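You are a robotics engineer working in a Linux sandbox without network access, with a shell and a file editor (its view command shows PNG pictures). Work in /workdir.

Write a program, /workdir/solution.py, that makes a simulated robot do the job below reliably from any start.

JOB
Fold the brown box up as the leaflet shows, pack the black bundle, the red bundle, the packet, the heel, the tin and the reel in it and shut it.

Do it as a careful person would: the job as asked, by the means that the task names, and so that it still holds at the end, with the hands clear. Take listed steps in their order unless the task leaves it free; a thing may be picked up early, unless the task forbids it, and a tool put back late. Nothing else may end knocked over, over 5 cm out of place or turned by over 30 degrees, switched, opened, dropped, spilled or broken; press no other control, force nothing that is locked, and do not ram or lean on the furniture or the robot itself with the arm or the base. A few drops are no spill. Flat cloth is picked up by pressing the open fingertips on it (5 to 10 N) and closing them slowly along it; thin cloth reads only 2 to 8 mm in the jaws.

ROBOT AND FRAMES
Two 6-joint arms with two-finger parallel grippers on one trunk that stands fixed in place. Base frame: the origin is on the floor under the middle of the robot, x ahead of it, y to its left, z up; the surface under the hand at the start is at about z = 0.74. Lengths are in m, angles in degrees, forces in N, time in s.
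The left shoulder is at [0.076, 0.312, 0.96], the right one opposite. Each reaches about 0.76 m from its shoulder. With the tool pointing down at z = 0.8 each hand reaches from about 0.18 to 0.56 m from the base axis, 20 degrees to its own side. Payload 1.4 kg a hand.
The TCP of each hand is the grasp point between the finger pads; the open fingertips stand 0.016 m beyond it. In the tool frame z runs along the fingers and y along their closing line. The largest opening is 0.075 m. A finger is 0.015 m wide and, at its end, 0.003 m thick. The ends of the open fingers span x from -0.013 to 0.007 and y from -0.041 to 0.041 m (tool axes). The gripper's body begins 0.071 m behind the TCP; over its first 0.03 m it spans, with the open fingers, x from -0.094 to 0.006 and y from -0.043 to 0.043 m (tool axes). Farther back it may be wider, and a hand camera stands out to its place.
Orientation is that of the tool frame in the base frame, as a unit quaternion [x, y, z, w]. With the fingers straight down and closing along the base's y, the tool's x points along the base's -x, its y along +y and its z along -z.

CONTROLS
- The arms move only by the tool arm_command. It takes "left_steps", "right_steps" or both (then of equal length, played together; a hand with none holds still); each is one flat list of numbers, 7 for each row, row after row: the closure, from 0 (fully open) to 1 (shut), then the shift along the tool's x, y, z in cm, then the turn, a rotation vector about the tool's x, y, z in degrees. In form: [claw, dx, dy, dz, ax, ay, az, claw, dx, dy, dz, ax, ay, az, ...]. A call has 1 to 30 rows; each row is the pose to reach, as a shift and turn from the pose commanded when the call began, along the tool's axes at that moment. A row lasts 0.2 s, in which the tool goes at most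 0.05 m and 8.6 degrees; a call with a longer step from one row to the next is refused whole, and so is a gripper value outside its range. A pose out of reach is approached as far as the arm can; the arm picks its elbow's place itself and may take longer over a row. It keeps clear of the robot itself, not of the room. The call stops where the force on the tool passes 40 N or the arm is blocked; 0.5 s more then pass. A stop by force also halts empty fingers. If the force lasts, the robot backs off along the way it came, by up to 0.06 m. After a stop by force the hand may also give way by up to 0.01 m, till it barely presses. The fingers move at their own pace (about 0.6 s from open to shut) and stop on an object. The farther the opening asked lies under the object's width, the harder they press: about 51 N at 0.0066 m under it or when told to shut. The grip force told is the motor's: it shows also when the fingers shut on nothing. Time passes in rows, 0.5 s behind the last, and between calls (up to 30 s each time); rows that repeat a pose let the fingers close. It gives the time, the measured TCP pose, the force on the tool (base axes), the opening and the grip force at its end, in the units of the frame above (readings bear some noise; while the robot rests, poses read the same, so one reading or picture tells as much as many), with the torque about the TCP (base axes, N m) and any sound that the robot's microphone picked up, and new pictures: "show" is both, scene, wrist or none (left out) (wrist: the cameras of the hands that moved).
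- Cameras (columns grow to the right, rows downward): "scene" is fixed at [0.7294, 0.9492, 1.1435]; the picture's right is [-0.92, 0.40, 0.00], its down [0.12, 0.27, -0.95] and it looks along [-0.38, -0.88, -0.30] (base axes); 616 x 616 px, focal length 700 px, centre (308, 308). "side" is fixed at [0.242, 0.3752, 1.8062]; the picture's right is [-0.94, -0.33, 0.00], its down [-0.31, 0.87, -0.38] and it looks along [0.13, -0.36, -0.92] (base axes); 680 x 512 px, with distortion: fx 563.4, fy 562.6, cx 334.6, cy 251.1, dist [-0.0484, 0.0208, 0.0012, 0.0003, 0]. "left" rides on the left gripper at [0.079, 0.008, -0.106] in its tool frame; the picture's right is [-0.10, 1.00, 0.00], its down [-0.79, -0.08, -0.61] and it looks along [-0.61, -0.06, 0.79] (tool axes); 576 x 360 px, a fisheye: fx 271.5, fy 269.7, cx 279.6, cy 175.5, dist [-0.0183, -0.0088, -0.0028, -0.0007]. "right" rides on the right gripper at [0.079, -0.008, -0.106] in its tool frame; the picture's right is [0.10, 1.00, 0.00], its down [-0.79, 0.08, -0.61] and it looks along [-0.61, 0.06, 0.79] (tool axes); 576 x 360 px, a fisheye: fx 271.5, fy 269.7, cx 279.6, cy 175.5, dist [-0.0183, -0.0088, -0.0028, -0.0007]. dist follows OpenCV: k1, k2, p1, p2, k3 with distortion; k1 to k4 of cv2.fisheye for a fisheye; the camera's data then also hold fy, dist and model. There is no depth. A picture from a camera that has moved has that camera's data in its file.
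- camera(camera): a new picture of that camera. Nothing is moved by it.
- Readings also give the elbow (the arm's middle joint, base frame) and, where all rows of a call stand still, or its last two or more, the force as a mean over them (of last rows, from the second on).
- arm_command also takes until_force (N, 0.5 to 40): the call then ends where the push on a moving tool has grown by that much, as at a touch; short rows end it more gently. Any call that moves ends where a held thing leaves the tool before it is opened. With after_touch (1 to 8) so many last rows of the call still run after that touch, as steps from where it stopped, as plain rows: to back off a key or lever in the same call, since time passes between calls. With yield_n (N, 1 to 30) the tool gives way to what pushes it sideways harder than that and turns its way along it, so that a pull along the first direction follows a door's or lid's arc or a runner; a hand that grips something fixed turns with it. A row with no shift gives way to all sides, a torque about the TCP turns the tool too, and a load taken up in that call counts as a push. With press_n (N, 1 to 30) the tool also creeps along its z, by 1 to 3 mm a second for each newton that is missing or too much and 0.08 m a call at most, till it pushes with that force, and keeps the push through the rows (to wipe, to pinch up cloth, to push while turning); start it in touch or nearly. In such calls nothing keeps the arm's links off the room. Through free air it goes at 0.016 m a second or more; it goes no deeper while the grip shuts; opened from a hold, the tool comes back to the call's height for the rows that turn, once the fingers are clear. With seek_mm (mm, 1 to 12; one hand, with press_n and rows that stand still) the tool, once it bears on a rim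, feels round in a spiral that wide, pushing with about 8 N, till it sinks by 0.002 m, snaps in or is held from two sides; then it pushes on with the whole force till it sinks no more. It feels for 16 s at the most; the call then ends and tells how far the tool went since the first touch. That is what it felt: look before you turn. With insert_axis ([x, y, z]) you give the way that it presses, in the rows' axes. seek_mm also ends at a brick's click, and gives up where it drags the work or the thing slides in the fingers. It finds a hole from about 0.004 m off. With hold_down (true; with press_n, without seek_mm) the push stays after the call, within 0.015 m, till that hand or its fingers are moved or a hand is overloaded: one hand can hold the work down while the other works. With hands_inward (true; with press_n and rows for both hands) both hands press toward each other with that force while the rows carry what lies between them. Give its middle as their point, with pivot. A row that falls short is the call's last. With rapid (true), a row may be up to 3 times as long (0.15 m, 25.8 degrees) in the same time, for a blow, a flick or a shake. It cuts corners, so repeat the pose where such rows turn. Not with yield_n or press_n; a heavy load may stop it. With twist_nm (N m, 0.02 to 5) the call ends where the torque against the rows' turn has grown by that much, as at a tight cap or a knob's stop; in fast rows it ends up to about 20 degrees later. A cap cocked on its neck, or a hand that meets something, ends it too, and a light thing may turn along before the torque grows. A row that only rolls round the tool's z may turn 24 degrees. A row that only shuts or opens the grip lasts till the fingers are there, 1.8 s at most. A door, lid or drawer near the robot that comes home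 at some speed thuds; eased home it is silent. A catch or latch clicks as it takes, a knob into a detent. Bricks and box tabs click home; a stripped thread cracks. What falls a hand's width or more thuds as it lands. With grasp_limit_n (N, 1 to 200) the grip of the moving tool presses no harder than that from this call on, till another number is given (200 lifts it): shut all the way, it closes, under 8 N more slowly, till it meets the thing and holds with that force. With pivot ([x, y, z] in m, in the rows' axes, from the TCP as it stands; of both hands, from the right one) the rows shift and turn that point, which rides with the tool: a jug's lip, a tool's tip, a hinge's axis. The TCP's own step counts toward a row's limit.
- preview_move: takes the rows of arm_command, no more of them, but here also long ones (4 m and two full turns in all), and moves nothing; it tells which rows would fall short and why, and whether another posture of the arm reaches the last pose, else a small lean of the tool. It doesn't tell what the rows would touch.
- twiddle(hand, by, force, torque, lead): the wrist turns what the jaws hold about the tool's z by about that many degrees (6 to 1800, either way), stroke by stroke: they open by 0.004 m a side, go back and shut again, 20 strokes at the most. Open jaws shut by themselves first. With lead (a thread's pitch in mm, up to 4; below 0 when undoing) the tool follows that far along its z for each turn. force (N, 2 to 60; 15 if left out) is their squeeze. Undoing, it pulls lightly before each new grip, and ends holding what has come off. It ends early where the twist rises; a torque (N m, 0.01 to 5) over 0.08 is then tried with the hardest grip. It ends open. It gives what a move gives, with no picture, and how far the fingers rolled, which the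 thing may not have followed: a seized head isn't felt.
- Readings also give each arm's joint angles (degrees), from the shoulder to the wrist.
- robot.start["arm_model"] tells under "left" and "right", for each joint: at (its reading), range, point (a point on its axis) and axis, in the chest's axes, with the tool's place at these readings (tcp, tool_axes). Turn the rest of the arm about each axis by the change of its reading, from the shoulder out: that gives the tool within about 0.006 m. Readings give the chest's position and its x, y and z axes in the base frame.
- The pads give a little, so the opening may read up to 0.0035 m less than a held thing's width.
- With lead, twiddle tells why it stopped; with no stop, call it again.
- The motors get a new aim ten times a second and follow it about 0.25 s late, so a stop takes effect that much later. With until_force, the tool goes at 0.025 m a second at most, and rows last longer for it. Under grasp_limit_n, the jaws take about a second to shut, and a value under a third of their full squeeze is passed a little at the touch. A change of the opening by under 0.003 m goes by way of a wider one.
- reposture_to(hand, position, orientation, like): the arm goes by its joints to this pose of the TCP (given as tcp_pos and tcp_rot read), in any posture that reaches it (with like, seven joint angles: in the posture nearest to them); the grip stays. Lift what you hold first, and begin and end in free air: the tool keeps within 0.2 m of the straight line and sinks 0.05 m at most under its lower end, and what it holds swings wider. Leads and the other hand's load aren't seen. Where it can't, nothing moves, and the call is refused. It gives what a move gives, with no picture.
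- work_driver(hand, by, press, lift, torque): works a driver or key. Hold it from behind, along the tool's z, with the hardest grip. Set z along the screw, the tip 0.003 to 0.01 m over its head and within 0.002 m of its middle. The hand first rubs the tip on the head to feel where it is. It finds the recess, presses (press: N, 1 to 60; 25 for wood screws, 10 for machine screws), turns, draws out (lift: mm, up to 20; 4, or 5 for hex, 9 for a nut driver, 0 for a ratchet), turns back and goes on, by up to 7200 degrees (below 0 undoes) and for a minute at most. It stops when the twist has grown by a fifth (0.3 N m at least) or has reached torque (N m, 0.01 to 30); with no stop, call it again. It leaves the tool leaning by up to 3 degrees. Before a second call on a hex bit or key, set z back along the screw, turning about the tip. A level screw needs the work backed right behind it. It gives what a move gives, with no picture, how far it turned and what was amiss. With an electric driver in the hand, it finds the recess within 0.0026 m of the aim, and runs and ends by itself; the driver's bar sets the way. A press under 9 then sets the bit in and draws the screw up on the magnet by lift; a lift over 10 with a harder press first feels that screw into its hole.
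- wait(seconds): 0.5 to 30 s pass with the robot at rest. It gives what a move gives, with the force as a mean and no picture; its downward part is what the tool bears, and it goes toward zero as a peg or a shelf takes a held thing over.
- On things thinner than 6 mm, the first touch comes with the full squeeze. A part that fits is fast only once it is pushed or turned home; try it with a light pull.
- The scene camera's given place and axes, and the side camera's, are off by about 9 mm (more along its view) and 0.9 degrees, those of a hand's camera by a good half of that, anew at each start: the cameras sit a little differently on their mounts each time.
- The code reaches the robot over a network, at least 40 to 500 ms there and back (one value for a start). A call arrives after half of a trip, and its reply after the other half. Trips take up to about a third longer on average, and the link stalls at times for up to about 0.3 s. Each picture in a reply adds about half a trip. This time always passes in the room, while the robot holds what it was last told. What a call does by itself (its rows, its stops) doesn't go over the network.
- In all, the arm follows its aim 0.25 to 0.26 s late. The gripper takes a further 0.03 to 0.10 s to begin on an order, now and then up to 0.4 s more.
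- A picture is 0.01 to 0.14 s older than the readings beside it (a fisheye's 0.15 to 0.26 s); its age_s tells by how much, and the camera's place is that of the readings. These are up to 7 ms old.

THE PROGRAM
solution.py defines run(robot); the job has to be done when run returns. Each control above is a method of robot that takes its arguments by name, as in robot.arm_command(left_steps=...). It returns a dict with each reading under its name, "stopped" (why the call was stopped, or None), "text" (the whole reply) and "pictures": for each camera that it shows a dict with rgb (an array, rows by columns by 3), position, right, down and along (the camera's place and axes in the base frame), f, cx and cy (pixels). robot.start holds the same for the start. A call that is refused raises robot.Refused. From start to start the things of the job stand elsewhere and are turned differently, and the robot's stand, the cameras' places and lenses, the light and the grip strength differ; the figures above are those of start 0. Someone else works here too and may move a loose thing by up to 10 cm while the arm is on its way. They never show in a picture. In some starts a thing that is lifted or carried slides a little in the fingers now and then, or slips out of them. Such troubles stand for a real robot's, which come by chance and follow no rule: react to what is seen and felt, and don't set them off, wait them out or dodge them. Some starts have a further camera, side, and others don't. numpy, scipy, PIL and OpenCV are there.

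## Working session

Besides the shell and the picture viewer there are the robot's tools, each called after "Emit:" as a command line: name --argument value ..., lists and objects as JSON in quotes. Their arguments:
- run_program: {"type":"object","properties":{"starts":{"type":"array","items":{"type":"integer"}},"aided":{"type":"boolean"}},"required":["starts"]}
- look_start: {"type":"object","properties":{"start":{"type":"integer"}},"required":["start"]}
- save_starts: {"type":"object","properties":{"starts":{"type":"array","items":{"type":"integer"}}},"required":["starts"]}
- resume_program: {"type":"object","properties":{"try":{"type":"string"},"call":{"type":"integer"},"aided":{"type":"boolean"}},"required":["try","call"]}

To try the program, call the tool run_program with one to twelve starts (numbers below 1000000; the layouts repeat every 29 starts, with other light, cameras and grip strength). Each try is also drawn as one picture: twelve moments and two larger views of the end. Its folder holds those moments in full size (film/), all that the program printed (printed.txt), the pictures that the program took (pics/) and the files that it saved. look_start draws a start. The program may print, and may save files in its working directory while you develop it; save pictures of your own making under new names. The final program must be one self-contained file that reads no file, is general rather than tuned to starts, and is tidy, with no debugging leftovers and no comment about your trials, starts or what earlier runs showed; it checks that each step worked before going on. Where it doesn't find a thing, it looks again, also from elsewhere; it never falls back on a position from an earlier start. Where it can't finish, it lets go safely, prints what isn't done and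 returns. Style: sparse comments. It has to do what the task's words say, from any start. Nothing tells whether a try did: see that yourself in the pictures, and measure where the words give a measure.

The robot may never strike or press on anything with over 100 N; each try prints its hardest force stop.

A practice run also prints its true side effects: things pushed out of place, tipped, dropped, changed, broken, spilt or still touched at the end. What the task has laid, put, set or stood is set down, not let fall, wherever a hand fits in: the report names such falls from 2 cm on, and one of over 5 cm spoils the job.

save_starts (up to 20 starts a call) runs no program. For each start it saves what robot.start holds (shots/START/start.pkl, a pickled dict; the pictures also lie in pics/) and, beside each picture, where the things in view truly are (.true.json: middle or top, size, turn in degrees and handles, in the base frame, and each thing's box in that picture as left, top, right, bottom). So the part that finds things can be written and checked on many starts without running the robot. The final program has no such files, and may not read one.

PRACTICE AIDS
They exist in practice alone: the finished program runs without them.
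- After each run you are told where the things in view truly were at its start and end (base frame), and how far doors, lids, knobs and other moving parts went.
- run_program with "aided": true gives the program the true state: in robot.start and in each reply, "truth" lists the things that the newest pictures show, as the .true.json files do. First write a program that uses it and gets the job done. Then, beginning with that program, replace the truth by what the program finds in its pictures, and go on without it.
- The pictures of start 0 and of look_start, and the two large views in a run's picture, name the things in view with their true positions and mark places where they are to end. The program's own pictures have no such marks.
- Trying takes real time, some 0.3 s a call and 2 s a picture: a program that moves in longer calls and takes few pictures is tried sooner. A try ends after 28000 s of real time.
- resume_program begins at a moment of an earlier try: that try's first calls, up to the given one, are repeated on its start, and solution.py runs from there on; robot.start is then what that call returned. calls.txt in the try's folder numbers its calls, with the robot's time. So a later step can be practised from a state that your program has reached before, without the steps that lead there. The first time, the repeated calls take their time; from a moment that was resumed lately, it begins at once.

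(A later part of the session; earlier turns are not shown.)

View /tmp/a.png

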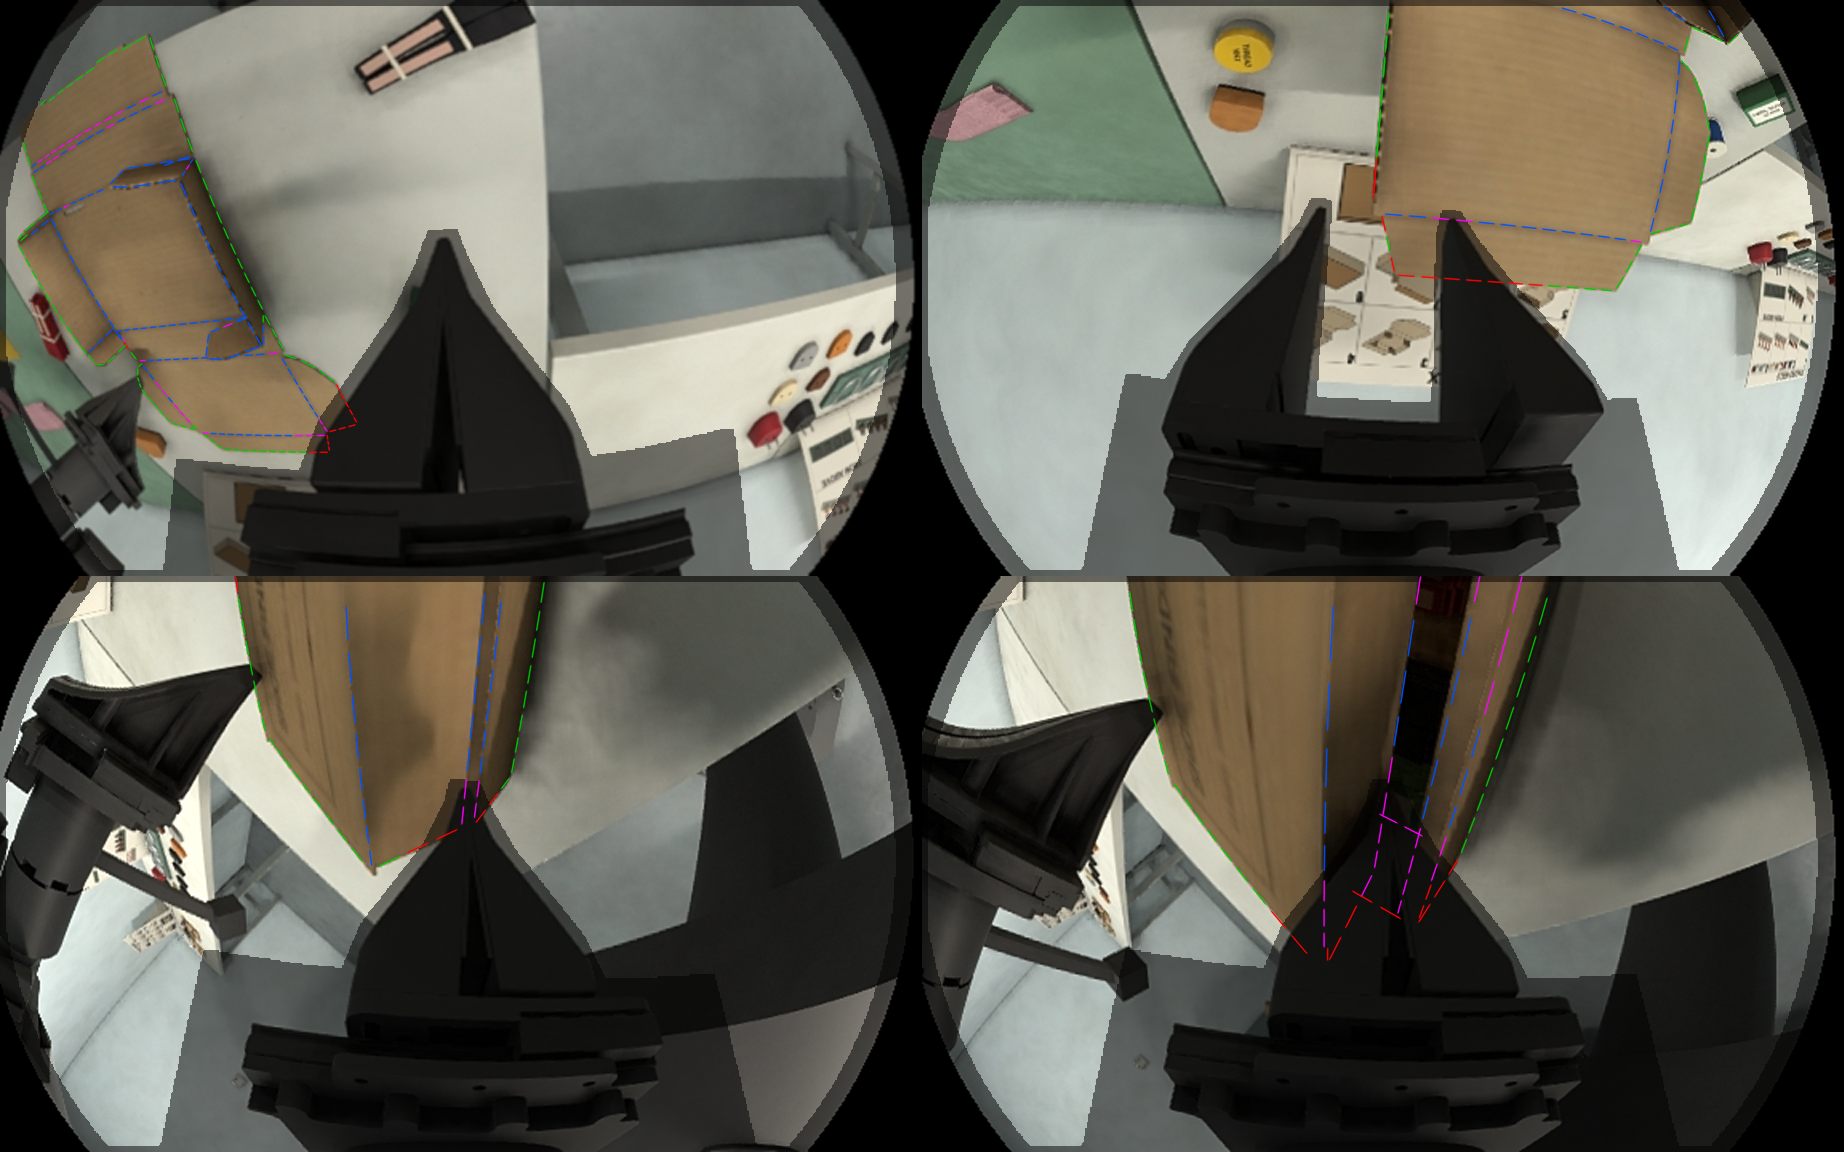

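```bash
cd /workdir; ls -la . src t dev
```

```text
.:
total 88
drwxr-xr-x  9 agent agent  4096 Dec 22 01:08 .
drwxr-xr-x 22 root  root   4096 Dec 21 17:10 ..
drwxr-xr-x  2 agent agent  4096 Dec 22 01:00 dev
-rwxr-xr-x  1 agent agent   247 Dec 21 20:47 last.sh
-rwxr-xr-x  1 agent agent   138 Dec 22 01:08 mk.sh
drwxr-xr-x  2 agent agent  4096 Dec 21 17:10 pics
drwxr-xr-x 79 agent agent  4096 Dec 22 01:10 runs
drwxr-xr-x 31 agent agent  4096 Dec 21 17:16 shots
-rw-r--r--  1 agent agent 24724 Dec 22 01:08 solution.py
drwxr-xr-x  2 agent agent  4096 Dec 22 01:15 src
drwxr-xr-x  3 agent agent  4096 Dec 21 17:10 start0
drwxr-xr-x  2 agent agent  4096 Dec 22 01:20 t

dev:
total 188
drwxr-xr-x 2 agent agent  4096 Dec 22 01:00 .
drwxr-xr-x 9 agent agent  4096 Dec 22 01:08 ..
-rw-r--r-- 1 agent agent  2788 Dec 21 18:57 box.py
-rw-r--r-- 1 agent agent  1115 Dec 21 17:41 cal_10.pkl
-rw-r--r-- 1 agent agent  1115 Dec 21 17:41 cal_18.pkl
-rw-r--r-- 1 agent agent   963 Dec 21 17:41 calib.py
-rw-r--r-- 1 agent agent  1340 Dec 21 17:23 cam.py
-rw-r--r-- 1 agent agent  9404 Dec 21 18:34 core.py
-rw-r--r-- 1 agent agent  5838 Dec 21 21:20 dbg.py
-rw-r--r-- 1 agent agent  1916 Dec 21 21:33 dry.py
-rw-r--r-- 1 agent agent   344 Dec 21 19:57 e1.py
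-rw-r--r-- 1 agent agent  5847 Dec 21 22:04 e2.py
-rw-r--r-- 1 agent agent  6196 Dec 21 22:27 e3.py
-rw-r--r-- 1 agent agent  4085 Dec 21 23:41 e4.py
-rw-r--r-- 1 agent agent  7616 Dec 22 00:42 e5.py
-rw-r--r-- 1 agent agent  7616 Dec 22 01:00 e5_ok.py
-rw-r--r-- 1 agent agent  3092 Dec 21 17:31 fit0.py
-rw-r--r-- 1 agent agent  2767 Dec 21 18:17 flat.py
-rw-r--r-- 1 agent agent   959 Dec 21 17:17 geo.py
-rw-r--r-- 1 agent agent 22324 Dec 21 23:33 job.py
-rw-r--r-- 1 agent agent 21538 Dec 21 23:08 job_v63.py
-rw-r--r-- 1 agent agent  1632 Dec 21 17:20 kin.py
-rw-r--r-- 1 agent agent  2719 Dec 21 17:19 lib0.py
-rw-r--r-- 1 agent agent  1147 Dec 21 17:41 mkcal.py
-rw-r--r-- 1 agent agent   852 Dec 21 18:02 mont.py
-rw-r--r-- 1 agent agent  7315 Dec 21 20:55 motion.py
-rw-r--r-- 1 agent agent  4591 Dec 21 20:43 off.py
-rw-r--r-- 1 agent agent   666 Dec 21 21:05 t_lid.py

src:
total 56
drwxr-xr-x 2 agent agent  4096 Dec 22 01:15 .
drwxr-xr-x 9 agent agent  4096 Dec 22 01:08 ..
-rw-r--r-- 1 agent agent  3294 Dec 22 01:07 a_geometry.py
-rw-r--r-- 1 agent agent  6012 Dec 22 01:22 b_camera.py
-rw-r--r-- 1 agent agent 10433 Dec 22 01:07 c_arms.py
-rw-r--r-- 1 agent agent  2686 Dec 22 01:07 d_box.py
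-rw-r--r-- 1 agent agent 12969 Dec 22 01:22 e_track.py
-rw-r--r-- 1 agent agent  1726 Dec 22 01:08 g_moves.py

t:
total 36
drwxr-xr-x 2 agent agent 4096 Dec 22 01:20 .
drwxr-xr-x 9 agent agent 4096 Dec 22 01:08 ..
-rw-r--r-- 1 agent agent 6613 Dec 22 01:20 cal073.pkl
-rw-r--r-- 1 agent agent 1939 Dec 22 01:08 dbg.py
-rw-r--r-- 1 agent agent 1753 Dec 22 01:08 dry.py
-rw-r--r-- 1 agent agent 5830 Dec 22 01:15 off.py
-rw-r--r-- 1 agent agent  940 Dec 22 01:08 x1.py
```

```bash
cd /workdir; cat src/a_geometry.py src/b_camera.py
```

```text
"""Folds the flat card blank into a box, packs six things in it and shuts it.

Lengths are in mm, angles in degrees, forces in N. The box frame has its origin under the middle of the bottom,
x toward the lid and y to the left. Moves are written for the left hand and mirrored for the right one.
"""
import cv2
import numpy as np
from scipy.spatial.transform import Rotation

X, Y, Z = np.eye(3)
HANDS = ("left", "right")
OTHER = {"left": "right", "right": "left"}
SIDE = {"left": 1, "right": -1}
MIRROR = {"left": np.array([1, 1, 1]), "right": np.array([1, -1, 1])}
TABLE = 740.0
TIP = np.array([3.0, 0.0, 14.5])                        # shut fingertips in the tool frame


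class Failed(Exception):
    pass


class Stopped(Failed):
    pass


# ---- geometry

def unit(v):
    v = np.asarray(v, float)
    return v / (np.linalg.norm(v, axis=-1, keepdims=True) + 1e-12)


def turned(vector):
    return cv2.Rodrigues(np.radians(np.asarray(vector, float)))[0]


def rot(axis, deg):
    return turned(unit(axis) * deg)


def rotvec(R):
    return np.degrees(Rotation.from_matrix(R[:3, :3]).as_rotvec())


def pose(p=(0, 0, 0), R=np.eye(3)):
    T = np.eye(4)
    T[:3, :3], T[:3, 3] = R, p
    return T


def nudge(x):
    return pose(x[:3], turned(x[3:6]))


def about(point, axis, deg):
    R = rot(axis, deg)
    return pose(point - R @ point, R)


def on_table(x, y, yaw=0.0):
    return pose([x, y, TABLE], rot(Z, yaw))


def heading(v):
    return np.degrees(np.arctan2(v[1], v[0]))


def inv(T):
    return pose(-T[:3, :3].T @ T[:3, 3], T[:3, :3].T)


def apply(T, P):
    return np.asarray(P, float) @ T[:3, :3].T + T[:3, 3]


def blend(A, B, t):
    return pose(A[:3, 3] * (1 - t) + B[:3, 3] * t, A[:3, :3] @ turned(rotvec(inv(A) @ B) * t))


def apart(A, B):
    return np.linalg.norm(A[:3, 3] - B[:3, 3]), np.linalg.norm(rotvec(inv(A) @ B))


def wrap(a, period=360):
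    return (a + period / 2) % period - period / 2


def between(keys, count):
    """The rows after the first of a table, with `count` even steps from each row to the next."""
    keys = np.array(keys, float)
    return np.concatenate([np.linspace(a, b, count + 1)[1:] for a, b in zip(keys[:-1], keys[1:])])


def robust_step(residual, x, sigma, scale):
    """One Gauss-Newton step on Cauchy-weighted residuals with a zero-mean prior on x."""
    r = residual(x)
    J = np.array([(residual(x + e * 1e-3) - r) / 1e-3 for e in np.eye(len(x))]).T
    w = 1 / (scale ** 2 + r ** 2)
    return x - np.linalg.solve(J.T @ (J * w[:, None]) + np.diag(1 / sigma ** 2), J.T @ (w * r) + x / sigma ** 2)


def tool(tip, z, x, at=TIP):
    """The tool pose that has its point `at` on `tip`, its fingers along z and its flat side toward x."""
    z = unit(z)
    y = unit(np.cross(z, x))
    R = np.array([np.cross(y, z), y, z]).T
    return pose(np.asarray(tip, float) - R @ at, R)


def lean(forward=0.0, inward=0.0, toward=180.0):
    """Directions of the fingers, tipped away from the robot and toward the middle, and of their flat side."""
    return rot(X, -inward) @ rot(Y, -forward) @ -Z, rot(Z, toward) @ X


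def leans(*keys):
    """A lean for each fold angle, from rows of: angle, forward, inward, toward."""
    K = np.array(keys, float)
    return lambda a: lean(*(np.interp(a, K[:, 0], K[:, i]) for i in (1, 2, 3)))


# ---- hand cameras

class Picture:
    def __init__(self, data):
        self.rgb = data["rgb"]
        self.f = np.array([data["f"], data.get("fy", data["f"])])
        self.c = np.array([data["cx"], data["cy"]])
        self.k = np.asarray(data["dist"], float)
        axes = np.array([data["right"], data["down"], data["along"]]).T
        self.T = pose(np.asarray(data["position"]) * 1000, Rotation.from_matrix(axes).as_matrix())

    def project(self, P, T=None):
        v = apply(inv(self.T if T is None else T), P)
        r = np.linalg.norm(v[..., :2], axis=-1, keepdims=True) + 1e-9
        t = np.minimum(np.arctan2(r, v[..., 2:]), 1.45)
        return v[..., :2] / r * t * np.polyval([*self.k[::-1], 1], t * t) * self.f + self.c

    def rays(self, px):
        seen = (np.asarray(px, float) - self.c) / self.f
        t = d = np.linalg.norm(seen, axis=-1, keepdims=True) + 1e-9
        for _ in range(6):
            t = d / np.polyval([*self.k[::-1], 1], np.minimum(t, 1.45) ** 2)
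        return np.concatenate([seen / d * np.sin(t), np.cos(t)], -1) @ self.T[:3, :3].T

    def on_level(self, px, z):
        rays = self.rays(px)
        return self.T[:3, 3] + rays * (z - self.T[2, 3]) / np.minimum(rays[..., 2:], -0.02)

    def inside(self, px, rim=3):
        h, w = self.rgb.shape[:2]
        ok = (px[..., 0] > rim) & (px[..., 0] < w - 1 - rim) & (px[..., 1] > rim) & (px[..., 1] < h - 1 - rim)
        return ok & (np.linalg.norm((px - self.c) / self.f, axis=-1) < 1.03)

    def develop(self, white, mount):
        """Adds the white-balanced tint, the brightness, how card-like each pixel is and where the gripper isn't."""
        tint, self.light = colours(self.rgb)
        self.tint = (tint - white).astype(np.float32)
        brown, stray = self.tint @ CARD / (CARD @ CARD), np.abs(self.tint @ unit(CARD[::-1] * [1, -1]))
        self.card = (ramp(brown, 0.2, 0.9) * ramp(brown, 2.1, 1.7) * ramp(stray, 0.13, 0.07)).astype(np.float32)
        hidden = np.zeros(self.light.shape, np.uint8)
        for s in (1, -1):
            for part in zip(FINGER_SHADOW[:-1], FINGER_SHADOW[1:]):
                P = [(x, s * (self.gap / 2 + y), z) for z, back, half in part for x, y in ((7, 0), (7, half), (back, 0))]
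                cv2.fillConvexPoly(hidden, cv2.convexHull(np.int32(self.project(P, mount))), 1)
        cv2.fillPoly(hidden, [np.int32(self.project(BODY_SHADOW, mount))], 1)
        rows, columns = np.indices(hidden.shape)
        self.free = (self.inside(np.stack([columns, rows], -1)) & (cv2.dilate(hidden, np.ones((7, 7))) == 0)
                     ).astype(np.float32)


CARD = np.array([0.175, -0.23])                         # tint: logs of red and of blue over green
FINGER_SHADOW = [(15, -3, 3), (0, -16, 5.5), (-20, -28, 10.5), (-50, -60, 23), (-62, -90, 25)]
BODY_SHADOW = [(7, y, -62) for y in range(-54, 55, 18)] + [(7, 54, -140), (7, 0, -140), (7, -54, -140)]


def ramp(v, zero, one):
    return np.clip((v - zero) / (one - zero), 0, 1)


def colours(rgb):
    logs = np.log(cv2.GaussianBlur(rgb.astype(np.float32), (0, 0), 0.6) + 3)
    return logs[..., ::2] - logs[..., 1:2], logs[..., 1]


def find_white(pictures):
    """A camera's colour cast: the tint that is common both as the light table and, shifted, as the card."""
    tint, light = (np.concatenate([part[:230:2, ::2].reshape(115 * part.shape[1] // 2, -1) for part in parts])
                   for parts in zip(*(colours(p.rgb) for p in pictures)))
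    bins = np.arange(-0.405, 0.41, 0.01)
    table, card = (cv2.GaussianBlur(np.histogram2d(*t.T, bins=bins)[0], (0, 0), 1.5)
                   for t in (tint[light[:, 0] > np.log(100)], tint[light[:, 0] > np.log(60)] - CARD))
    return bins[list(np.unravel_index(np.argmax(table * card), table.shape))] + 0.005


def sample(image, px):
    grid = px.reshape(len(px), -1, 2).astype(np.float32)
    return cv2.remap(image, grid, None, cv2.INTER_LINEAR).reshape(px.shape[:-1] + image.shape[2:])


def peak(score):
    """Sub-sample place and height of the maximum of each row."""
    rows = np.arange(len(score))
    k = np.clip(score.argmax(1), 1, score.shape[1] - 2)
    a, b, c = score[rows, k - 1], score[rows, k], score[rows, k + 1]
    return k + np.clip(0.5 * (a - c) / np.minimum(a - 2 * b + c, -1e-6), -1, 1), b


FINGER_OUTER = [(7, 40.6, 12), (7, 42.8, 0), (7, 44.9, -12), (7, 48.0, -20), (7, 60.6, -50)]
FINGER_INNER = [(5.5, 37.5, 14), (-3.1, 37.5, 14.1), (-8, 37.5, 9.5), (-17.4, 37.5, -1.6), (-30.5, 37.5, -22.5)]


def fit_mount(pictures, mount):
    """Where the hand camera sits on the tool, from the outline of the open fingers."""
    P, D, side = [], [], []
    for line, out in ((FINGER_OUTER, 1), (FINGER_INNER, -1)):
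        for a, b in zip(np.array(line[:-1], float), np.array(line[1:], float)):
            for t in np.arange(0, 1, 1.5 / np.linalg.norm(b - a)):
                for hand in HANDS:
                    P.append((a + t * (b - a)) * MIRROR[hand])
                    D.append(unit(b - a) * MIRROR[hand])
                    side.append(SIDE[hand] * out)
    P, D, side, pic = np.array(P), np.array(D), np.array(side), pictures[0]
    grey = np.mean([p.rgb.max(-1) for p in pictures], 0).astype(np.float32)
    coarse = np.log(cv2.GaussianBlur(grey, (0, 0), 0.6) + 20)
    x, sigma = np.zeros(6), np.array([5, 5, 5, 0.4, 0.4, 0.4])
    for reach in (30, 16, 8, 4, 3):
        px = pic.project(P, mount @ nudge(x))
        along = unit(pic.project(P + 0.1 * D, mount @ nudge(x)) - px)
        normal = np.c_[along[:, 1], -along[:, 0]] * side[:, None]
        steps = np.arange(-reach - 1, reach + 1.1, 0.5)
        line = sample(coarse if reach > 4 else grey, px[:, None] + normal[:, None] * steps[:, None])
        found = px + normal * (peak(line[:, 4:] - line[:, :-4])[0] / 2 - reach)[:, None]
        for _ in range(5):
            x = robust_step(lambda v: ((pic.project(P, mount @ nudge(v)) - found) * normal).sum(1), x, sigma,
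                            max(0.7, reach / 5))
    return mount @ nudge(x)
```

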